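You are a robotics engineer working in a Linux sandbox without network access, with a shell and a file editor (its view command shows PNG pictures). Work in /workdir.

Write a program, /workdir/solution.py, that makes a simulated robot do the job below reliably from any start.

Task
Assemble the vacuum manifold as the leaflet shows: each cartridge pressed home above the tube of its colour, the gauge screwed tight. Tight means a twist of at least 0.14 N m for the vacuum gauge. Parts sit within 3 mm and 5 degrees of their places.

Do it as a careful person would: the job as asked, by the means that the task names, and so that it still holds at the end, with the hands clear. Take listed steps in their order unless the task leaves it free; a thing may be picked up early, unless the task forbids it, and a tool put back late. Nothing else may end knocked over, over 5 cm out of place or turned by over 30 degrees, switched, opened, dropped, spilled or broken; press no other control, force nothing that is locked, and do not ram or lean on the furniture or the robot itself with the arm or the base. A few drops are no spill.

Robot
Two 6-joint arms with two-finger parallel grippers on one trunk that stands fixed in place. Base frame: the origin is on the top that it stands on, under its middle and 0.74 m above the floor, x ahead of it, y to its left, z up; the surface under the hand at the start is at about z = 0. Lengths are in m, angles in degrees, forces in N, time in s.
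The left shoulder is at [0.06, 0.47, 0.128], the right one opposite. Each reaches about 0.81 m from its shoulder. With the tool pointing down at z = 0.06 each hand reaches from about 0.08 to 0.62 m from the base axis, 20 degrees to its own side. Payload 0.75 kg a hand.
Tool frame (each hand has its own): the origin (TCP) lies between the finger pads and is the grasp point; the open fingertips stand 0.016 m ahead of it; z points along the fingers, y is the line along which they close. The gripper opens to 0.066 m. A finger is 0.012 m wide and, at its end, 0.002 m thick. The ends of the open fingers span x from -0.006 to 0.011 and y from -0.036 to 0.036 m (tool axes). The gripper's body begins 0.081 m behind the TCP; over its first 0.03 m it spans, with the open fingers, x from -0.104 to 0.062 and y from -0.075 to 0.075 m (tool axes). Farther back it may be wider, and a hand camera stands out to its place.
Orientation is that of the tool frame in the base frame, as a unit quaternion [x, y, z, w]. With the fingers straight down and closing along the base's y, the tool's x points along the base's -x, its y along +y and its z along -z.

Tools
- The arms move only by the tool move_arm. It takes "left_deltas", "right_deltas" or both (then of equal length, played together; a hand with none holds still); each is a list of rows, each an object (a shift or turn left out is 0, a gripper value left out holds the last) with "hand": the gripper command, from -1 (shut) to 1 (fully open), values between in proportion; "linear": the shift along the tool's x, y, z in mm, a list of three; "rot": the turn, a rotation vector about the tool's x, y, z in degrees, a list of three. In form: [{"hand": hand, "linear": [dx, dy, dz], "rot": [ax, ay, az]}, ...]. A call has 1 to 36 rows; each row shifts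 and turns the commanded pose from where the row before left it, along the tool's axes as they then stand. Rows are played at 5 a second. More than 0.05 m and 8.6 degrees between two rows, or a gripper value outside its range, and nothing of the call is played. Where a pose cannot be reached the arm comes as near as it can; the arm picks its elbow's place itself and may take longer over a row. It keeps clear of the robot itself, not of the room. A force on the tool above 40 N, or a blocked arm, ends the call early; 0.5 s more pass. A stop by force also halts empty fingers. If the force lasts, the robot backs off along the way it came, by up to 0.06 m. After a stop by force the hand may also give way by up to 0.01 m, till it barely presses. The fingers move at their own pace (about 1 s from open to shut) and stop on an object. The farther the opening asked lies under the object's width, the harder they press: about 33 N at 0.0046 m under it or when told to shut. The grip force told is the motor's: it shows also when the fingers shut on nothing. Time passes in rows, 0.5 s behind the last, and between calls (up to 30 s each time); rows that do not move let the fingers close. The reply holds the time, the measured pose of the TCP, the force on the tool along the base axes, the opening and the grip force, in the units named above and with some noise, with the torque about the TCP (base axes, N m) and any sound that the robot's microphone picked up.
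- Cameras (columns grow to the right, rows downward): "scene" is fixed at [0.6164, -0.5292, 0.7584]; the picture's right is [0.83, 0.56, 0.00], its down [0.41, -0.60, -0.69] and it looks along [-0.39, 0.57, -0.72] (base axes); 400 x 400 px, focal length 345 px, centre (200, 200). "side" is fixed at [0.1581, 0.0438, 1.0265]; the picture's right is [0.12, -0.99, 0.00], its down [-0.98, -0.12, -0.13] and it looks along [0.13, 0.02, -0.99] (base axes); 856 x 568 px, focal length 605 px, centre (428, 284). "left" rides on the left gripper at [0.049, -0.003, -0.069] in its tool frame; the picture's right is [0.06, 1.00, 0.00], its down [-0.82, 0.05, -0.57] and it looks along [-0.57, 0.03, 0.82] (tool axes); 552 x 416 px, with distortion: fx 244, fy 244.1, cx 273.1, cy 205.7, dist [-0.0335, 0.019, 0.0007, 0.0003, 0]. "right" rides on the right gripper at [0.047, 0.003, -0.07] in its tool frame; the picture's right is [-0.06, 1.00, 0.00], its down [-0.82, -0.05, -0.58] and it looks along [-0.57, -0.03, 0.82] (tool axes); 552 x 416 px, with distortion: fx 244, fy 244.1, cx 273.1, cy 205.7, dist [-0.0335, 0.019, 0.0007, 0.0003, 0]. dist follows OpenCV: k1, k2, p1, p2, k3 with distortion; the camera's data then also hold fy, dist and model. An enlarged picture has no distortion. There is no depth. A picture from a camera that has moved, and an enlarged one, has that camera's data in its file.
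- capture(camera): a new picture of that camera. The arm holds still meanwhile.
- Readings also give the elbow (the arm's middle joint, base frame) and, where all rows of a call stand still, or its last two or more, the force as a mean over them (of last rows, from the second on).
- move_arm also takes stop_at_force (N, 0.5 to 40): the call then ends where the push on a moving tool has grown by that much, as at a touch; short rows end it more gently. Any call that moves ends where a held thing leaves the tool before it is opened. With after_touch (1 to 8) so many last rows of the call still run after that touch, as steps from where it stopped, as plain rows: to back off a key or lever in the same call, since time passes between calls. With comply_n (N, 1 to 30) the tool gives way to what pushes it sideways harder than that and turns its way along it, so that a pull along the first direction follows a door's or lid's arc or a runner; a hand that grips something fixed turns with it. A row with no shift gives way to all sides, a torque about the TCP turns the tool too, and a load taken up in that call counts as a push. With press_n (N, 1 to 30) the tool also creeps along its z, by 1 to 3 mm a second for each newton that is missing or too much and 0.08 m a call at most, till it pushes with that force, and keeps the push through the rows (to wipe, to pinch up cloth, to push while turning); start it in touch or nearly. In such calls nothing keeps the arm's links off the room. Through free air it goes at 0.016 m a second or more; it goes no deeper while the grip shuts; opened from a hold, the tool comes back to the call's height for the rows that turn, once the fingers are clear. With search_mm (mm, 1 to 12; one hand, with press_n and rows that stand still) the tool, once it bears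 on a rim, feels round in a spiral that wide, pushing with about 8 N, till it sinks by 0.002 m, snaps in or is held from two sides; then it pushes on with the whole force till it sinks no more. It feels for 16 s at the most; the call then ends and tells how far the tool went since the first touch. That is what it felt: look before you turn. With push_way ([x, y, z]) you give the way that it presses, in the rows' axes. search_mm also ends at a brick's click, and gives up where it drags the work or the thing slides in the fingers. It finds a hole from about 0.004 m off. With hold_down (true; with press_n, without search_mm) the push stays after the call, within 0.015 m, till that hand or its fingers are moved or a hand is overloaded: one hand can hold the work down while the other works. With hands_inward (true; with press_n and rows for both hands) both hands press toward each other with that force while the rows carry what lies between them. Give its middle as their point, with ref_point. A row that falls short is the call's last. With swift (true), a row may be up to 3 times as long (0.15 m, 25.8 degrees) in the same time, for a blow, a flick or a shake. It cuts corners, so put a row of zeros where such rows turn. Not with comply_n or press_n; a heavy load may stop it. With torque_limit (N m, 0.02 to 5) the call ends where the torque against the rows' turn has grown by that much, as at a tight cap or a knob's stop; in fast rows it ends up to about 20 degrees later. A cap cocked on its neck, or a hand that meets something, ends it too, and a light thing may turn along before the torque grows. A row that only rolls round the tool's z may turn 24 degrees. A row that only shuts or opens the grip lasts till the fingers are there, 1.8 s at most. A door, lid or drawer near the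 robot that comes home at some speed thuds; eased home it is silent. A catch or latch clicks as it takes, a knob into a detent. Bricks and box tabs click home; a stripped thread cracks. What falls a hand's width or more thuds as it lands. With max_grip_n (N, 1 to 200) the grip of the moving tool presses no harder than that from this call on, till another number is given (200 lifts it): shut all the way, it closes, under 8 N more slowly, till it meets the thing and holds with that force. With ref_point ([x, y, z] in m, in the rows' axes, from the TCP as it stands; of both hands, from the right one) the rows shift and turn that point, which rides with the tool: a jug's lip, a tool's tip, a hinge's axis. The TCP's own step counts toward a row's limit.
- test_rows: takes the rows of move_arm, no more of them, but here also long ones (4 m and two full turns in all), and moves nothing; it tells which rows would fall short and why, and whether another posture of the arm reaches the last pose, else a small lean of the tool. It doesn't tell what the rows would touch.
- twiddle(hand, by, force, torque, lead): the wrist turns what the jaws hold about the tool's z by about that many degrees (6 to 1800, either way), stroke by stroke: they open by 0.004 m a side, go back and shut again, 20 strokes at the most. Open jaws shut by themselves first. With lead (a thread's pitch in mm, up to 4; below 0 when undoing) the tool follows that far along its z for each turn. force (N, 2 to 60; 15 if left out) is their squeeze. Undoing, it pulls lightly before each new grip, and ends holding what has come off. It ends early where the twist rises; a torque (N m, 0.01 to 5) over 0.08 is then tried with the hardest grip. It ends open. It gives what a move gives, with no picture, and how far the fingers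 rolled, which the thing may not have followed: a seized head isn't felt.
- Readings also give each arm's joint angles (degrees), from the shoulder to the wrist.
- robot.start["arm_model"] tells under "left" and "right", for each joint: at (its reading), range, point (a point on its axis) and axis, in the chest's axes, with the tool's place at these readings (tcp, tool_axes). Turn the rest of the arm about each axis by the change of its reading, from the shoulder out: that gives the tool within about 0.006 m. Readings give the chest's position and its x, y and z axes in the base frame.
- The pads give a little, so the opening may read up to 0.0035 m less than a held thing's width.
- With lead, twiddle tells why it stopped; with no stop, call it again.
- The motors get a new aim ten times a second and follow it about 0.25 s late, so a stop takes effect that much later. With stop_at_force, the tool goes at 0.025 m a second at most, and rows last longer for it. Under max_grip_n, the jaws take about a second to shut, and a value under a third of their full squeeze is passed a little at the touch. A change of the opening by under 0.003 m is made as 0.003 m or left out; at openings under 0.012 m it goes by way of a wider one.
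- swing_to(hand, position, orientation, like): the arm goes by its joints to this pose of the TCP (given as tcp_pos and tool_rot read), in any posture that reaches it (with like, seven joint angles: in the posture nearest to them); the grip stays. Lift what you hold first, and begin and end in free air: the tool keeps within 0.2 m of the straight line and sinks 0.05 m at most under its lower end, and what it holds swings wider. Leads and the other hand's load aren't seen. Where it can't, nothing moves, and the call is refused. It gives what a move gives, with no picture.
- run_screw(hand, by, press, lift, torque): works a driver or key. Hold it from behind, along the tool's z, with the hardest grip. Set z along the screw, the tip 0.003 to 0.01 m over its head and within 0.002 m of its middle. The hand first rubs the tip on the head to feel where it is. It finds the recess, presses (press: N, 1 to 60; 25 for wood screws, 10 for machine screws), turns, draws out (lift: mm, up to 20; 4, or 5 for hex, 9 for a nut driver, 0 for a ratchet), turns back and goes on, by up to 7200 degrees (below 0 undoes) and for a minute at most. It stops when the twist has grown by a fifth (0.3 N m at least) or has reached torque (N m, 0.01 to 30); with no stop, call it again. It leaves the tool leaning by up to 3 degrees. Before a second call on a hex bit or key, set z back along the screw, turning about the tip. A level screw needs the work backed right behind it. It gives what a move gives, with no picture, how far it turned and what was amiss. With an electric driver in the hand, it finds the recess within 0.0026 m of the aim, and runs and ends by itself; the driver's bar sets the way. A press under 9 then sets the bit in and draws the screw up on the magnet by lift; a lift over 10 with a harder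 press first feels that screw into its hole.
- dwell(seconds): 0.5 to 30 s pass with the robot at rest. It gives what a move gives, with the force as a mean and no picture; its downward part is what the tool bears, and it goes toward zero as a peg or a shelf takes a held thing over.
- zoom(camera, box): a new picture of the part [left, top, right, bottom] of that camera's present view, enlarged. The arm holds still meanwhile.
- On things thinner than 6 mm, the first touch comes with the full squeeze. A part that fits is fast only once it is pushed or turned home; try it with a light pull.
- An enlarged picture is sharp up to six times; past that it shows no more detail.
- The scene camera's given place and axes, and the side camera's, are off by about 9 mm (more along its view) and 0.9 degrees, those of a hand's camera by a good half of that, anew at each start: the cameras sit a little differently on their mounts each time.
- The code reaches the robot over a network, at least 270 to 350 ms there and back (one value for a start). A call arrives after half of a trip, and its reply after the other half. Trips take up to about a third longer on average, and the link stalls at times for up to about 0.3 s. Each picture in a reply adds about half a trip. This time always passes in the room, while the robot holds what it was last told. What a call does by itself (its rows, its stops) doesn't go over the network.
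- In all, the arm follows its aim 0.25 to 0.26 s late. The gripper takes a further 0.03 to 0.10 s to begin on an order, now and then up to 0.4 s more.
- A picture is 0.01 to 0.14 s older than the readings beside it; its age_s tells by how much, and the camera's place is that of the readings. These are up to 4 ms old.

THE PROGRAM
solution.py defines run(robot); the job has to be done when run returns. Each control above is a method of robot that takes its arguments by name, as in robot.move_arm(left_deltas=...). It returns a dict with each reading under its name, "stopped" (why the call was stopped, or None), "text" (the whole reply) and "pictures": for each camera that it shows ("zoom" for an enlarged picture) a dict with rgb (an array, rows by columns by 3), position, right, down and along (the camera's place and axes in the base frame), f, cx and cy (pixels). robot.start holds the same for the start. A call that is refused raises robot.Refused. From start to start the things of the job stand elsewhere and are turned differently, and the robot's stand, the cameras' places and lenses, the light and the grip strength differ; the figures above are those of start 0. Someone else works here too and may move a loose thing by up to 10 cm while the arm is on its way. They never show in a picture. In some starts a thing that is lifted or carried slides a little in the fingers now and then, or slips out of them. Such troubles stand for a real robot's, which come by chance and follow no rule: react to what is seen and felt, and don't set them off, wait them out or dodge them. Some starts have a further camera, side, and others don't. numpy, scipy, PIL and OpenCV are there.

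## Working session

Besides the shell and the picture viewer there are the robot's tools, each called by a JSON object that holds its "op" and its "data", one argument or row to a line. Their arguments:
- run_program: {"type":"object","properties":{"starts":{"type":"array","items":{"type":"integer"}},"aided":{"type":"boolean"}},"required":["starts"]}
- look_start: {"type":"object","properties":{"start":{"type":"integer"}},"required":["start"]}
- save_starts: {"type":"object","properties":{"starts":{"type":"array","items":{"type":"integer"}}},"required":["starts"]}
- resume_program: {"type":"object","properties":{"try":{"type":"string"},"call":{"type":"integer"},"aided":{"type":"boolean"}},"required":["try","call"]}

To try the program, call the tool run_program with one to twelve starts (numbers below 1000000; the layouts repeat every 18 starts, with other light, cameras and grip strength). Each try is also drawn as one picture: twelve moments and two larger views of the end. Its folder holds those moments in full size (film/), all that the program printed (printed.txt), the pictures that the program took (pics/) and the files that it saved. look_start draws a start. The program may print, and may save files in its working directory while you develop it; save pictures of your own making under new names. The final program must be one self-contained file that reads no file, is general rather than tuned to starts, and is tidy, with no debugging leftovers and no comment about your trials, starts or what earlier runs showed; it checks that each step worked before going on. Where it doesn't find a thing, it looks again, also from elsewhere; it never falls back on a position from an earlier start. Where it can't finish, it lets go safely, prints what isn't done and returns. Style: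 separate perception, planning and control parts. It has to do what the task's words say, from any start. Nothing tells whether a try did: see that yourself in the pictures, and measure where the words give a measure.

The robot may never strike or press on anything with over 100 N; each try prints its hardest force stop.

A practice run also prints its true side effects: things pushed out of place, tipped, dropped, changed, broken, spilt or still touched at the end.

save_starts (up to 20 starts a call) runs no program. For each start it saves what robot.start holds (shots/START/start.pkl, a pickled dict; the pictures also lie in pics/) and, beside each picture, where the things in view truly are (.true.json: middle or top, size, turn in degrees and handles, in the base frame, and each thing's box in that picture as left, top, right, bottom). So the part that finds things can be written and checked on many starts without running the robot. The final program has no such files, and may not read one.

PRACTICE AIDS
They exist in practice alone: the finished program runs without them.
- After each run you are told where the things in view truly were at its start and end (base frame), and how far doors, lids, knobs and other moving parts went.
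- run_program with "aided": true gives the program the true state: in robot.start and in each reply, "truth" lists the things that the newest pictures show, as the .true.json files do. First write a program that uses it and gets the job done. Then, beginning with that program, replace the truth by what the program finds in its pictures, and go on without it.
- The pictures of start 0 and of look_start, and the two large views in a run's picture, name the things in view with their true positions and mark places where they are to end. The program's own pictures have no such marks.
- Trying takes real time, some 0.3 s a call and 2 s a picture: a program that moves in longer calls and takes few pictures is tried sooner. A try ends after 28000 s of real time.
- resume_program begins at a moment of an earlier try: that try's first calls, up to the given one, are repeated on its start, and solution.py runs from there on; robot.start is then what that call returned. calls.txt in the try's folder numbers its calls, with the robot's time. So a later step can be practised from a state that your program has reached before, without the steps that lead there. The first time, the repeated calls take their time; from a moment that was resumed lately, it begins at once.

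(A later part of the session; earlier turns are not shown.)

View /workdir/runs/045_start113/film.png

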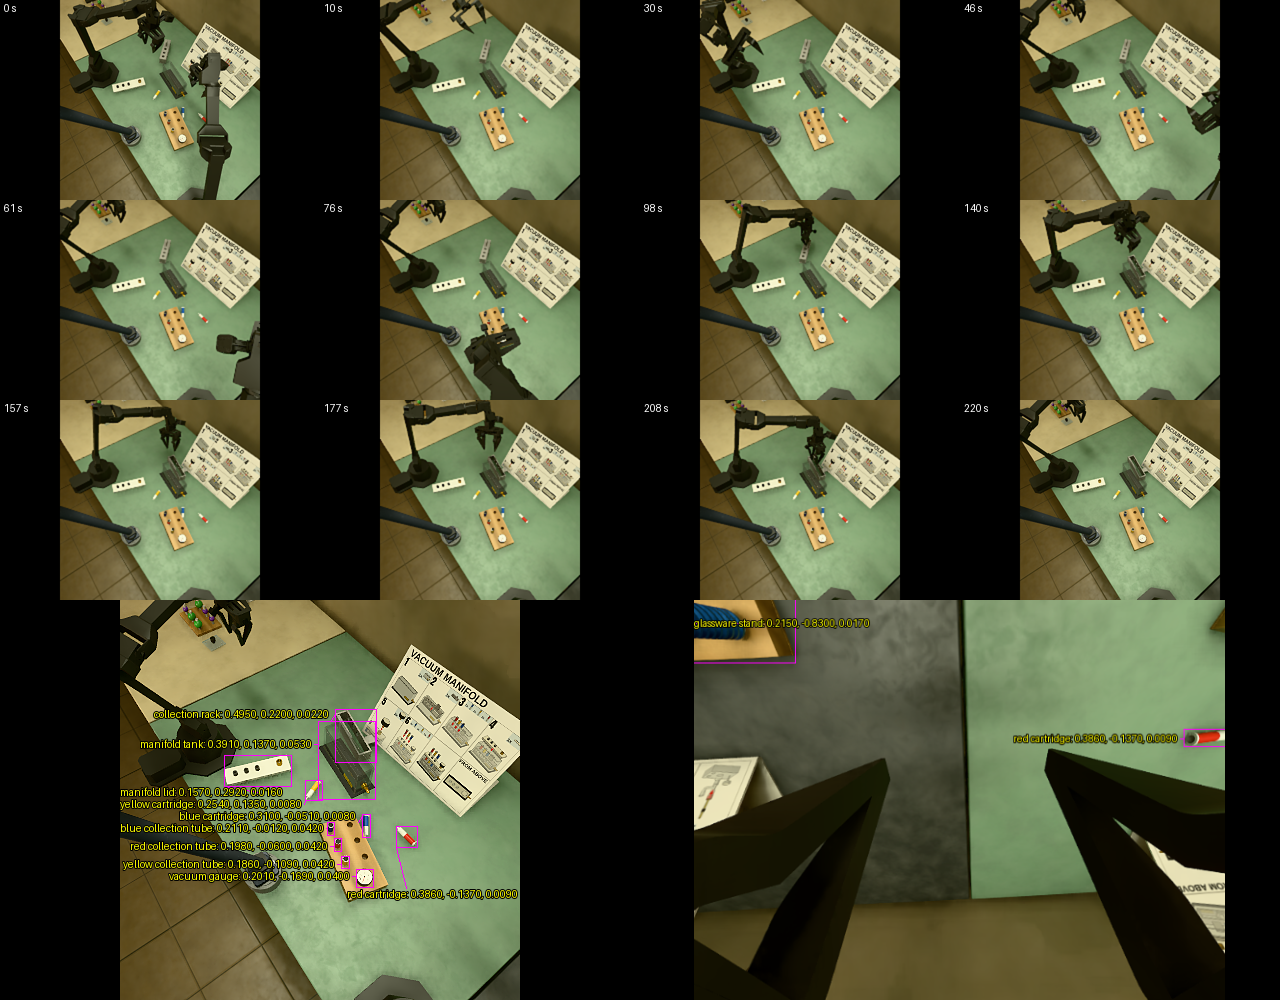

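```bash
cd /workdir; wc -l src/*; cat src/g_transfers.py
```

```text
   174 src/a_geometry.py
   217 src/b_shapes.py
   292 src/c_vision.py
   275 src/d_world.py
   260 src/e_eyes.py
   122 src/f_planning.py
   342 src/g_transfers.py
   185 src/h_control.py
   126 src/i_scout.py
   340 src/j_handling.py
   183 src/k_job.py
  2516 total


# =============================================================================
# Planning, part 2: which hand takes a thing, how it holds it, and where it looks from
# =============================================================================

STANDOFF, HOVER, PLAY = 60 * MM, 12 * MM, 1.6 * MM


class Grasp:
    """The tool's pose in a thing's frame, the width between the pads, and how much this hold is disliked."""

    def __init__(self, T, width, cost=0.0):
        self.T, self.width, self.cost = T, width, cost


def grasps(spot, width, back, yaws, leans, cost=0.0, best_lean=0):
    """Grasps that have a spot between the pads, `back` behind the fingertips (mm and degrees)."""
    return [Grasp(tool_down(np.array(spot) * MM, yaw * DEG, lean * DEG) @ pose((-PAD_X, 0, back * MM - TIP_Z)),
                  width * MM, cost + ((lean - best_lean) / 50) ** 2) for yaw in yaws for lean in leans]


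def awkward_grasps(width, heights):
    """Shallow grasps across a slim thing, for where it lies close to something."""
    return [grasp for z in heights for side in (1, -1) for grasp in grasps(
        (0, 0, z), width, 3.2, [0], side * np.arange(45, 136, 22.5), cost=1, best_lean=side * 90)]


def underside_grasps(xs, z, width):
    return [grasp for x in xs for grasp in grasps((x, 0, z), width, 4.5, (0, 180), range(130, 231, 20), 1, 180)]


RACK_GRASPS = (grasps((37, 0, 76), 30, 7, (90, 270), range(-60, 61, 10))
               + grasps((33, 0, 76), 8, 7, (0, 180), range(-40, 41, 10), cost=0.3)
               + underside_grasps([0], 1.5, 43))
LID_GRASPS = (grasps((4, 0, 15), 58, 4.5, (0, 180), range(-40, 41, 10))
              + grasps((0, 0, 27), 14, 5, range(0, 360, 45), range(-60, 61, 20), cost=3)
              + underside_grasps([-36, 40], 11, 58))
TUBE_GRASPS = (grasps((0, 0, 68), 16, 7, [0], range(-20, 21, 10))
               + grasps((0, 0, 70), 16, 4.5, [0], range(-60, 61, 10), cost=0.2)
               + awkward_grasps(16, (20, 40, 60)))
GAUGE_GRASPS = (grasps((0, 0, 29), 42, 8, [0], range(-70, 71, 10))
                + grasps((0, 0, 28), 42, 5, [0], range(130, 231, 10), cost=1, best_lean=180))
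SCREWING_GRASPS = [Grasp(tool_down(29 * MM * EZ, 0, lean * DEG) @ pose((0, 0, 7 * MM - TIP_Z)), 42 * MM, abs(lean) / 15)
                   for lean in (0, 15, -15, 30, -30, 45, -45)]
CARTRIDGE_GRASPS = awkward_grasps(15.5, (20, 40, 60)) + [
    grasp for lean, z in ((30, 36), (40, 43), (50, 47), (60, 50), (75, 50), (90, 45), (90, 30), (100, 40), (105, 40),
                          (110, 40), (120, 40), (135, 40))
    for side in (1, -1) for grasp in grasps((0, 0, z), 15.5, 4.5, [0], [side * lean], best_lean=side * 65)]


class Site:
    """A place for a thing: its pose on a parent (None is the table), how far it slides in from the
    mouth, how far above its seat it may be let go, and whether it has to be pressed home."""

    def __init__(self, parent, local, depth=0.0, fall=0.0, snaps=False):
        self.parent, self.local, self.depth, self.fall, self.snaps = parent, local, depth, fall, snaps

    def pose(self):
        return (self.parent.pose() if self.parent else np.eye(4)) @ self.local

    def offset(self, thing):
        """How far a thing is from here: sideways, upwards, and in angle."""
        T = inverse(self.pose()) @ thing.pose()
        angle = angle_between(T[:3, 2], EZ) if thing.is_round else np.linalg.norm(rotation_vector(T[:3, :3]))
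        return np.linalg.norm(T[:2, 3]), T[2, 3], angle

    def holds(self, thing):
        if not thing.known() or thing.parent is not self.parent:
            return False
        aside, above, angle = self.offset(thing)
        return aside < 3.5 * MM and abs(above) + thing.slope() / 2 < max(3 * MM, self.depth / 9) and angle < 4.5 * DEG


class Access:
    """How a hand gets at a thing at a site: the thing's spin there, how high above its seat it is
    held, the fingers' opening, and the way along which the open hand comes or goes."""

    def __init__(self, hand, grasp, spin, height, opening, way, cost):
        self.hand, self.grasp, self.spin, self.height = hand, grasp, spin, height
        self.opening, self.way, self.cost = opening, way, cost

    def tool(self, T, back=0.0):
        """The tool's pose when the thing's seat is at T."""
        return shifted(T @ turn(EZ * self.spin) @ self.grasp.T, EZ * self.height + self.way * back)


class Stop:
    """A site at which a thing is taken up or put down, with the best access for each hand and grasp."""

    def __init__(self, world, thing, site, taking):
        self.thing, self.site, self.T = thing, site, site.pose()
        margins = [(22, 0), (14, 0.1), (8, 0.4), (5, 1.5)] if taking else [(14, 0), (8, 0.05), (4, 0.2)]
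        self.margins = np.array(margins) * (MM, 1)
        self.rolls = (0, 12, -12, 24, -24, 36, -36, 46, -46) if taking else (0,)
        self.heights = np.arange(0, (0 if taking else site.fall) + MM, 3 * MM)
        others = TABLE_TOP.placed(pose(-3 * MM * EZ)) + world.solids(thing)[1:]
        self.rooms = {hand: Room(world, hand, others) for hand in world.hands}
        self.lift = HOVER + lift_from(site)
        self.postures, self.access = functools.cache(self.postures), functools.cache(self.access)

    def spins(self, grasp):
        """How a round thing may be taken to be turned, each with a cost: if it lies, the fingers close about level."""
        up, closing = self.T[2, :3], grasp.T[:3, 1]
        if not self.thing.is_round:
            return [(0.0, 0.0)]
        if up[2] > 0.7:
            return [(spin * DEG, 0.0) for spin in range(0, 360, 10)]
        level = np.arctan2(up[1], up[0]) - np.arctan2(closing[1], closing[0])
        return [(level + (side + roll) * DEG, abs(roll) / 15) for side in (90, -90) for roll in self.rolls]

    def postures(self, hand, grasp):
        """The spins at which the tool can be at the seat and above it, the least awkward first."""
        found = []
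        for spin, cost in self.spins(grasp):
            T = self.T @ turn(EZ * spin) @ grasp.T
            low, low_cost = posture_for(hand, T) if T[2, 2] < 0.1 else (None, np.inf)
            if low is not None:
                high, high_cost = posture_for(hand, shifted(T, EZ * self.lift))
                if high is not None and np.abs(high - low).max() < 60 * DEG:
                    failures = sum(np.less(apart(T, failed), (0.03, 25 * DEG)).all()
                                   for failed in self.thing.failed_grips)
                    found.append((cost + 0.7 * low_cost + 0.3 * high_cost + 0.6 * failures ** 2, spin))
        return sorted(found)

    def access(self, hand, grasp):
        """The cheapest access, or None."""
        best = None
        for cost, spin in self.postures(hand, grasp):
            T = self.T @ turn(EZ * spin) @ grasp.T
            ways = [-T[:3, 2]] if -T[2, 2] > 0.99 else [-T[:3, 2], unit(EZ - T[:3, 2]), EZ]
            for height, (margin, dislike) in itertools.product(self.heights, self.margins):
                least = cost + dislike + 0.3 * (height > 0) + height / 0.012
                opening = min(grasp.width + margin, FULL_GAP)
                if least >= (best.cost if best else np.inf) or self.crowding(hand, T, [EZ * height], opening) > 9:
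                    continue
                lifting = self.lifting(hand, T, height, grasp.width)
                for way in ways if lifting < 9 else ():
                    shifts = EZ * height + np.outer([0, 0.12, 0.3, 0.6, 1], way) * STANDOFF
                    total = least + max(lifting, self.crowding(hand, T, shifts, opening))
                    if total < (best.cost if best else np.inf) and self.slips_off(T, shifts - EZ * height, opening):
                        best = Access(hand, grasp, spin, height, opening, way, total)
        return best

    def lifting(self, hand, T, height, gap):
        """A cost for the way up. A route down between the parts on the lid also wants room overhead."""
        cost = self.crowding(hand, T, np.outer(np.linspace(height, self.lift, 4), EZ), gap)
        overhead = self.crowding(hand, T, [EZ * (self.lift + STANDOFF)], gap) if self.site.snaps else 0
        return max(cost, min(overhead, 1))

    def crowding(self, hand, T, shifts, gap):
        """A cost for how near the arm comes to other things when the tool is shifted so."""
        least = np.inf
        for shift in shifts:
            q = posture_for(hand, shifted(T, shift))[0]
            least = min(least, -1 if q is None else self.rooms[hand].clearance(q, gap))
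            if least < 1.2 * MM:
                return np.inf
        return 2 * shortfall(least, 7 * MM, 1.2 * MM)

    def slips_off(self, T, shifts, gap):
        """Whether the open hand passes the thing itself."""
        balls = placed_spheres(T, hand_spheres(round(gap, 3)))
        own = self.thing.shape.placed(self.T)
        return all((own.distances(balls[:, :3] + shift) - balls[:, 3]).min() > 1.5 * MM for shift in shifts)


def lift_from(site):
    """How far a thing has to rise from a site to be above all that it stands in."""
    parent, top = site.parent, 0.0
    while parent:
        top, parent = max(top, parent.solids().corners()[:, 2].max()), parent.parent
    return top - site.pose()[2, 3] if site.parent else 0.02


def best_transfer(hands, source, target):
    """The cheapest (cost, access to take, access to put) for one hand, or None."""
    bounds = []
    for hand, grasp in itertools.product(hands, source.thing.grasps):
        first = source.postures(hand, grasp)
        second = first and target.postures(hand, grasp)
        if second:
            bounds.append((grasp.cost + first[0][0] + second[0][0], hand, grasp))
    best = None
    for bound, hand, grasp in sorted(bounds, key=lambda entry: entry[0]):
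        if best and bound >= best[0]:
            break
        take = source.access(hand, grasp)
        put = take and target.access(hand, grasp)
        if put and (not best or grasp.cost + take.cost + put.cost < best[0]):
            best = grasp.cost + take.cost + put.cost, take, put
    return best


def free_sites(world, thing, rng):
    """Sites on the table with room around the thing, at random."""
    others, surface = world.solids(thing)[1:], thing.shape.surface()
    for rest in thing.rests[:1] * 300 + thing.rests * 400:
        place = flat_pose(rng.uniform(0.08, 0.52), rng.uniform(-0.42, 0.42), rng.uniform(0, 2 * np.pi))
        T = place @ shifted(rest, -apply(rest, thing.middle) * (1, 1, 0))
        if others.distances(apply(T, surface)).min() > 0.03:
            yield Site(None, T)


class Meeting:
    """Where one hand passes a thing to the other: the giver's posture, and each hand's access."""

    def __init__(self, T, take, put):
        self.giving, self.taking = (
            Access(access.hand, access.grasp, 0, 0, access.opening, -(T @ access.grasp.T)[:3, 2], 0)
            for access in (take, put))
        postures = [posture_for(access.hand, access.tool(T, back))
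                    for access in (self.giving, self.taking) for back in (0, STANDOFF)]
        self.postures, self.cost = [q for q, _ in postures], np.mean([cost for _, cost in postures])

    def is_clear(self, world, thing):
        giver, taker, obstacles = self.giving.hand, self.taking.hand, world.solids(thing)
        given, left, taken, waiting = self.postures
        load = thing.shape.placed(inverse(self.giving.grasp.T))
        return (Room(world, giver, obstacles, load).clearance(given, FULL_GAP) > 0.03
                and Room(world, taker, obstacles, beside=[given]).clearance(taken, FULL_GAP) > 6 * MM
                and Room(world, taker, obstacles, beside=[given]).clearance(waiting, FULL_GAP) > 0.025
                and Room(world, giver, obstacles, beside=[taken]).clearance(left, FULL_GAP) > 0.025)


def plan_hand_over(world, source, target, rng):
    """The (cost, access to take, meeting) for turning a thing over between the hands, or None.
    They meet with its top somewhat upwards, where that is well lit."""
    thing, best = source.thing, None
    takes, puts = ([access for access in itertools.starmap(stop.access, itertools.product(world.hands, thing.grasps))
                    if access] for stop in (source, target))
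    pairs = [(take, put) for take in takes for put in puts if take.hand is not put.hand]
    for _ in range(12000 if pairs else 0):
        take, put = pairs[rng.integers(len(pairs))]
        cost = take.cost + take.grasp.cost + put.cost + put.grasp.cost
        T = flat_pose(rng.uniform(0.2, 0.45), rng.uniform(-0.15, 0.15), rng.uniform(0, 7), rng.uniform(0.24, 0.36))
        T = T @ turn(EY * rng.uniform(35, 65) * DEG) @ turn(EZ * rng.uniform(0, 7))
        if not best or cost < best[0]:
            meeting = Meeting(T, take, put)
            if cost + meeting.cost < (best[0] if best else np.inf) and meeting.is_clear(world, thing):
                best = cost + meeting.cost, take, meeting
    return best


def plan_relay(world, source, target, relays):
    """The (cost, access to take, relay) for putting a thing down on the way and taking it anew, or None."""
    def plans():
        for relay in relays:
            first = best_transfer(world.hands, source, Stop(world, source.thing, relay, taking=False))
            second = first and best_transfer(world.hands, Stop(world, source.thing, relay, taking=True), target)
            if second:
                yield 1.5 + 0.5 * first[0] + second[0], first[1], relay

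    return min(itertools.islice(plans(), 12), key=lambda plan: plan[0], default=None)


def plan_transfer(world, thing, site, relays, rng):
    """The cost, the access with which to take a thing, and where to bring it: to its own site, or, where no
    hand can well do both, to a relay or to the other hand. None if there is no way."""
    source = Stop(world, thing, Site(thing.parent, thing.placement.local()), taking=True)
    target = Stop(world, thing, site, taking=False)
    direct = best_transfer(world.hands, source, target)
    plans = [(direct[0], direct[1], site)] if direct else []
    can_take = any(itertools.starmap(source.access, itertools.product(world.hands, thing.grasps)))
    if can_take and thing.parent is None and (not direct or direct[0] > 3.5):
        upside_down = not thing.is_round and thing.pose()[2, 2] < -0.5
        plans.append(plan_hand_over(world, source, target, rng) if upside_down else
                     plan_relay(world, source, target, relays))
    return min(filter(None, plans), key=lambda plan: plan[0], default=None)


def viewpoint(room, solids, hidden_by, distances, slant, earlier, rng):
    """A (cost, posture) from which a hand's camera sees these solids well, at about this slant,
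    and not from where they were looked at earlier."""
    hand, corners = room.hand, solids.corners()
    spot = (corners.min(0) + corners.max(0)) / 2
    probes = spot + (corners[rng.permutation(len(corners))[:32]] - spot) * 0.8
    best = np.inf, None
    for _ in range(700):
        off, distance = rng.uniform(-25, 20) * DEG, rng.uniform(*distances)
        T = looking_at(hand, spot, distance, rng.uniform(-np.pi, np.pi), slant + off, rng.uniform(-np.pi, np.pi))
        q, cost = posture_for(hand, T)
        eye = apply(T, hand.mount.T[:3, 3])
        cost += (off / (30 * DEG)) ** 2 + distance / distances[1]
        cost += sum(shortfall(np.linalg.norm(np.cross(unit(eye - spot), unit(other - spot))), 0.8, 0.3)
                    for other in earlier)
        if cost < best[0]:
            framed = hand.lens.shows(hand.lens.project(apply(inverse(T @ hand.mount.T), corners))).mean()
            cost += 4 * (1 - framed) + 0.15 * np.abs(q - hand.joints()).max()
        if cost < best[0]:
            cost += 5 * hidden_share(eye, probes, hidden_by, room.other)
        if cost < best[0] and room.clearance(q, FULL_GAP) > 0.025:
            best = cost, q
    return best


def next_aim(misses):
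    """Where to aim a thing at its site, given its poses there when it did not go in. The likeliest
    place for the mouth is near, not where it has been tried, and away from an end that stayed up."""
    grid = np.mgrid[-5:5.1:0.5, -5:5.1:0.5].reshape(2, -1).T * MM
    chance = 1 / (1 + (grid ** 2).sum(1) / (2 * MM) ** 2) ** 2
    for T in misses:
        chance *= 1 - 0.7 * (np.linalg.norm(grid - T[:2, 3], axis=1) < PLAY)
        if np.linalg.norm(T[:2, 2]) > np.sin(2.5 * DEG):
            chance *= 1 - 0.8 * ((grid - T[:2, 3]) @ T[:2, 2] < 0)
    return np.r_[grid[np.argmax((cdist(grid, grid) < PLAY) @ chance)], 0]


class Stroke:
    """A turn of the hand about an upright round thing, clockwise from a first spin."""

    def __init__(self, access, angle):
        self.access, self.angle = access, angle

    def path(self, angle, sink=0.0):
        """The joint angles for turning on from where the hand is."""
        hand, grasp = self.access.hand, self.access.grasp.T
        axis = hand.kinematics.forward(hand.joints()) @ inverse(grasp)
        path = [hand.kinematics.solve(axis @ flat_pose(0, 0, -angle * share, -sink * share) @ grasp)
                for share in np.linspace(0, 1, int(abs(angle) / (5 * DEG)) + 2)]
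        return None if any(q is None for q in path) else np.array(path)


def plan_stroke(world, thing):
    """The best stroke with which any hand can screw an upright thing in, or None."""
    T, best, pitch = thing.pose(), (np.inf, None), 10 * DEG
    for hand, grasp in itertools.product(world.hands, SCREWING_GRASPS):
        room, opening, run = Room(world, hand, world.solids(thing)), grasp.width + 14 * MM, []
        for spin in np.arange(54, 0, -1) * pitch if grasp.cost < best[0] else ():
            tool = T @ turn(EZ * spin) @ grasp.T
            q, cost = posture_for(hand, tool)
            if q is None or room.clearance(q, opening) < 4 * MM:
                run = []
                continue
            if run and np.abs(q - run[-1][0]).max() > 3 * pitch:
                run = []
            run = run[-18:] + [(q, cost, spin, tool)]
            for first, (_, _, start, tool) in enumerate(run[:-4]):
                total = grasp.cost + np.mean([entry[1] for entry in run[first:]]) + 1.5 * np.pi / (start - spin)
                if total < best[0] and posture_for(hand, tool @ pose(-EZ * STANDOFF))[0] is not None:
                    best = total, Stroke(Access(hand, grasp, start, 0, opening, -tool[:3, 2], total), start - spin)
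    return best[1]
```

```bash
cd /workdir; cat src/b_shapes.py; cat dev/ld.py; cat dev/ed.py; cat dev/build.py
```

```text
# =============================================================================
# Shapes: the things of the job as boxes and round rods (sizes in mm, z up from the foot)
# =============================================================================

# PALE is white that may be shaded, ANY may have any colour, VAGUE has no edge to go by, and GLASS hides nothing.
TABLE, WHITE, PALE, GREY, BLACK, DARK, WOOD, BRASS, RED, YELLOW, BLUE, ANY, VAGUE, GLASS = range(14)


class Solids:
    """Boxes and round rods, each with a frame at its middle, half sizes and a colour."""

    def __init__(self, frames, halves, rounds, colours):
        self.frames, self.halves, self.rounds, self.colours = frames, halves, rounds, colours

    def fields(self):
        return self.frames, self.halves, self.rounds, self.colours

    def __len__(self):
        return len(self.frames)

    def __add__(self, other):
        return Solids(*(np.concatenate(pair) for pair in zip(self.fields(), other.fields())))

    def __getitem__(self, chosen):
        return Solids(*(field[chosen] for field in self.fields()))

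    def placed(self, T):
        return Solids(T @ self.frames, self.halves, self.rounds, self.colours)

    def corners(self):
        signs = np.array(list(itertools.product((-1, 1), repeat=3)))
        return np.vstack([apply(T, signs * half) for T, half in zip(self.frames, self.halves)])

    def surface(self):
        """Points along the edges, to stand for the solids where room is checked."""
        points = self.edges(EX, 0.012)[0]
        return points[np.unique((points / 0.008).round(), axis=0, return_index=True)[1]]

    def local(self, points):
        return (points[None] - self.frames[:, None, :3, 3]) @ self.frames[:, :3, :3]

    def distances(self, points):
        """The signed distance of each point from the nearest solid."""
        p = np.abs(self.local(points))
        p[self.rounds, :, 0] = np.hypot(p[self.rounds, :, 0], p[self.rounds, :, 1])
        p[self.rounds, :, 1] = -1
        x, y, z = (p - self.halves[:, None]).transpose(2, 0, 1)
        outside = np.sqrt(np.maximum(x, 0) ** 2 + np.maximum(y, 0) ** 2 + np.maximum(z, 0) ** 2)
        return (outside + np.minimum(np.maximum(np.maximum(x, y), z), 0)).min(0)

    def cast(self, eye, targets):
        """For rays from the eye to the targets: the share of the way to the first hit, the solid
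        that is hit, and the normal there (zero on a rod's round side)."""
        o = self.local(eye[None])
        d = (targets - eye)[None] @ self.frames[:, :3, :3] + 1e-12
        middle, half = -o / d, np.abs(self.halves[:, None] / d)
        near, far = middle - half, middle + half
        r = self.rounds
        a, b = (d[r, :, :2] ** 2).sum(2), (d[r, :, :2] * o[r, :, :2]).sum(2)
        square = b * b - a * ((o[r, :, :2] ** 2).sum(2) - self.halves[r, :1] ** 2)
        root = np.where(square > 0, np.sqrt(np.abs(square)), -a)
        near[r, :, 0] = near[r, :, 1] = (-b - root) / a
        far[r, :, 0] = far[r, :, 1] = (-b + root) / a
        enter = np.maximum(np.maximum(near[..., 0], near[..., 1]), near[..., 2])
        leave = np.minimum(np.minimum(far[..., 0], far[..., 1]), far[..., 2])
        enter[(enter >= leave) | (enter <= 0)] = np.inf
        index, rays = enter.argmin(0), np.arange(len(targets))
        axis = near[index, rays].argmax(1)
        normal = -np.sign(d[index, rays, axis])[:, None] * self.frames[index, :3, axis]
        return enter[index, rays], index, normal * ~(r[index] & (axis < 2))[:, None]

    def edges(self, eye, spacing):
        """Points along all edges and along the rods' outlines as seen from the eye, with tangents."""
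        found = []
        for T, half, is_round in zip(self.frames, self.halves, self.rounds):
            if is_round:
                count = max(14, int(2 * np.pi * half[0] / spacing))
                angles = np.arange(count) * 2 * np.pi / count
                ring = np.column_stack([np.cos(angles), np.sin(angles), np.zeros(count)])
                ends = (1, -1) if half[2] > 0.1 * MM else (1,)
                pieces = [(ring * half[0] + EZ * half[2] * s, np.cross(EZ, ring)) for s in ends]
                x, y, _ = apply(inverse(T), eye)
                spread = np.arccos(min(1, half[0] / max(np.hypot(x, y), 1e-9)))
                for angle in np.arctan2(y, x) + np.array([spread, -spread]):
                    side = half[0] * np.array([np.cos(angle), np.sin(angle), 0])
                    pieces.append(segment(side - EZ * half[2], side + EZ * half[2], spacing))
            else:
                pieces = []
                for axis, s, t in itertools.product(range(3), (1, -1), (1, -1)):
                    end = half * np.roll([1, s, t], axis)
                    pieces.append(segment(end * np.roll([-1, 1, 1], axis), end, spacing))
            found += [(apply(T, points), tangents @ T[:3, :3].T) for points, tangents in pieces]
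        return np.vstack([p for p, _ in found]), np.vstack([t for _, t in found])


def segment(a, b, spacing):
    count = int(np.linalg.norm(b - a) / spacing + 0.3)
    shares = (np.arange(count)[:, None] + 0.5) / max(count, 1)
    return a + (b - a) * shares, np.tile(unit(b - a), (count, 1))


def box(x, y, z, colour, is_round=False):
    """x, y and z are (from, to), or a half size about zero."""
    ends = np.array([(-s, s) if np.isscalar(s) else s for s in (x, y, z)], float) * MM
    return Solids(pose(ends.mean(1))[None], np.diff(ends).T / 2, np.array([is_round]), np.array([colour]))


def rod(x, y, radius, z, colour):
    return box((x - radius, x + radius), (y - radius, y + radius), z, colour, True)


def disc(x, y, radius, z, colour=ANY):
    """A round mark on a top face, such as the mouth of a hole."""
    return rod(x, y, radius, (z - 0.02, z + 0.02), colour)


def joined(parts):
    return functools.reduce(operator.add, parts)


PLACES = {RED: -68, YELLOW: -34, BLUE: 0}
STAND_SLOTS = [(-80, -30), (-30, -30), (20, -30)]
SOCKET_X = 70

TABLE_AREA = np.array([[-0.04, -0.60], [0.76, 0.60]])
TABLE_TOP = box(*TABLE_AREA.T / MM, (-30, 0), TABLE)
POLE = rod(0, 0, 55, (0, 40), DARK) + rod(0, 0, 22, (40, 1000), DARK)
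TANK = joined([
    box(108, 42, (0.5, 5.5), BLACK),
    box(100, (23.5, 29), (6, 106), GLASS), box(100, (-29, -23.5), (6, 106), GLASS),
    box((94.5, 100), 29, (6, 106), GLASS), box((-100, -94.5), 29, (6, 106), GLASS),
    (rod(0, 0, 9, (100, 108), BRASS) + rod(0, 0, 4.2, (108, 129.5), BRASS)).placed(
        pose((0, 0, 40 * MM), rotation(EY * 90 * DEG)))])
RACK = joined([
    box(92.5, 21.5, (42, 46), GREY), box(92.5, 21.5, (0, 5), GREY), box(87, 21.45, (5, 5.05), ANY),
    box((-85, 18), 16.5, (5, 13), ANY), box((87, 92.5), 21.5, (5, 42), GREY), box((-92.5, -87), 21.5, (5, 42), GREY),
    box((22.3, 51.7), 4, (46, 83), GREY), *(disc(x, 0, 8.7, 46) for x in PLACES.values())])
LID = joined([
    box(100, 29, (8, 18), WHITE), box(92.5, 21.5, (2, 8), BLACK), box(93.5, 22.5, (0, 8), GLASS),
    rod(SOCKET_X, 0, 9.3, (18, 32), BRASS), disc(SOCKET_X, 0, 6.1, 32),
    *(rod(x, 0, 7.1, (18, 30.8), BLACK) for x in PLACES.values())])
STAND = joined([box(110, 55, (0, 32), WOOD), *(disc(x, -y, 8.3, 32) for x, y in STAND_SLOTS)])
GAUGE = joined([rod(0, 0, 21, (19, 38), BLACK), disc(0, 0, 19.3, 38, WHITE), rod(0, 0, 5, (0, 19), BRASS)])
LEAFLET = joined([
    (box(210.5, (0, 0.1), (4, 303), WHITE) + box(210, (0.1, 40), (25, 240), GLASS)).placed(
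        pose((0, -97.5 * MM, 0), rotation(EX * -28.8 * DEG))),
    box(210, (-92, 90), (0, 8), GLASS),
    box(200, (0, 1), (0, 265), ANY).placed(pose((0, 96 * MM, 0), rotation(EX * 10 * DEG)))])


def tube_shape(colour):
    return joined([rod(0, 0, 8.15, (3.5, 43.5), WHITE), rod(0, 0, 8.15, (43.5, 74.5), colour),
                   rod(0, 0, 8.15, (74.5, 75), WHITE), disc(0, 0, 6.76, 75), rod(0, 0, 6, (0, 3.5), VAGUE)])


def cartridge_shape(colour):
    return joined([rod(0, 0, 1.9, (0, 7.8), WHITE), rod(0, 0, 7.75, (7.8, 10.3), VAGUE),
                   rod(0, 0, 7.75, (10.3, 34.5), WHITE), rod(0, 0, 7.75, (34.5, 66.7), colour),
                   rod(0, 0, 7.75, (66.7, 68.8), WHITE), rod(0, 0, 10.6, (68.8, 71), WHITE), disc(0, 0, 6.25, 71)])


# The hand in its tool frame. A finger tapers to its tip; the pad's middle lies a little off the TCP.

PAD_X, TIP_Z, FULL_GAP = 3.4 * MM, 16 * MM, 66 * MM
PAD = np.array([PAD_X, 0, TIP_Z - 5 * MM])


def finger_section(back, gap):
    """A finger's extent in x and y, and its z, this far behind the tip."""
    return ((-1.45 * MM - 0.273 * back, 8.5 * MM + 0.218 * back),
            (gap / 2 + 0.052 * back, gap / 2 + 0.85 * MM + 0.385 * back), TIP_Z - back)


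def finger_hulls(gap, margin):
    """The corners of convex bodies that hold the fingers."""
    grow = np.array([-margin, margin])
    blade = [(x, y, z + margin) for xs, ys, z in (finger_section(back, gap) for back in (0, 0.06))
             for x in xs + grow for y in ys + grow]
    root = box((-24, 32), (gap / MM / 2 + 2, gap / MM / 2 + 30), (-64, -42), DARK).corners()
    return [np.array(body) * [1, side, 1] for body in (blade, root) for side in (1, -1)]


def spheres(points, radius):
    return np.column_stack([points, np.full(len(points), radius)])


def row_of_spheres(a, b, radius, count):
    return spheres(np.linspace(a, b, count), radius)


HAND_BODY = MM * np.vstack([
    row_of_spheres((-10, -66, -90), (-10, 66, -90), 22, 7), row_of_spheres((20, -66, -90), (20, 66, -90), 22, 7),
    row_of_spheres((53, 0, -83), (30, 0, -100), 22, 2), row_of_spheres((0, 0, -125), (0, 0, -165), 48, 2),
    row_of_spheres((-88, -10, -116), (-88, 10, -116), 40, 2), row_of_spheres((-50, 0, -125), (-50, 0, -125), 30, 1)])


@functools.lru_cache(64)
def hand_spheres(gap):
    """Spheres (x, y, z, radius) that stand for the hand: bare points on the blades, then its body."""
    blade = [(x, y, z, 0) for back in np.array([0, 5, 10, 16, 22, 28, 35, 42, 50]) * MM
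             for xs, ys, z in [finger_section(back, gap)] for x in np.linspace(*xs, 3) for y in ys]
    root = row_of_spheres((-14 * MM, gap / 2 + 0.016, -0.054), (20 * MM, gap / 2 + 0.016, -0.054), 0.018, 3)
    finger = np.vstack([blade, root])
    return np.vstack([finger, finger * [1, -1, 1, 1], HAND_BODY])


def arm_spheres(joints):
    """Spheres that stand for an arm's foot and links, given a point on each joint."""
    shoulder, elbow, wrist = joints[1:4]
    return np.vstack([spheres([shoulder - 0.05 * EZ], 0.1), row_of_spheres(shoulder, elbow, 0.045, 6),
                      row_of_spheres(elbow, wrist, 0.045, 7)])


def placed_spheres(T, balls):
    return np.column_stack([apply(T, balls[:, :3]), balls[:, 3]])
import pickle,glob,io,zlib,base64,sys,time
exec(''.join(open(f).read() for f in sorted(glob.glob('/workdir/src/*.py'))))
exec(open('/workdir/dev/harness.py').read().split('_run=run')[0])
def job_of(run,state):
    d=glob.glob('/workdir/runs/%s*'%run)[0]; L=pickle.load(open(d+'/log.pkl','rb'))
    class R: start=L['start']; Refused=Exception
    rec=Recorder(R); REC[:]=[rec]
    return load_state(base64.b85encode(zlib.compress(open(d+'/state_%s.pkl'%state,'rb').read())),rec),L
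def sub(f,a,b):
    import glob
    p=glob.glob('/workdir/src/%s*.py'%f)[0] if len(f)==1 else '/workdir/'+f
    s=open(p).read(); assert s.count(a)==1,(f,a,s.count(a)); open(p,'w').write(s.replace(a,b))
def rep(f,start,end,b):
    """replace from `start` up to (not including) `end` (None: the end of the file)"""
    import glob
    p=glob.glob('/workdir/src/%s*.py'%f)[0] if len(f)==1 else '/workdir/'+f
    s=open(p).read(); assert s.count(start)==1,(f,start,s.count(start)); i=s.index(start); j=len(s) if end is None else s.index(end,i+1)
    open(p,'w').write(s[:i]+b+s[j:])
import glob,sys,zlib,base64
src=''.join(open(f).read() for f in sorted(glob.glob('/workdir/src/*.py')))
def part(m):
    if m.endswith('.pkl'): return 'STATE=%r\n'%base64.b85encode(zlib.compress(open(m,'rb').read()))
    if '=' in m: return m+'\n'
    return open('/workdir/dev/'+m+'.py').read()
open('/workdir/solution.py','w').write(src+''.join('\n\n'+part(m) for m in sys.argv[1:]))
```

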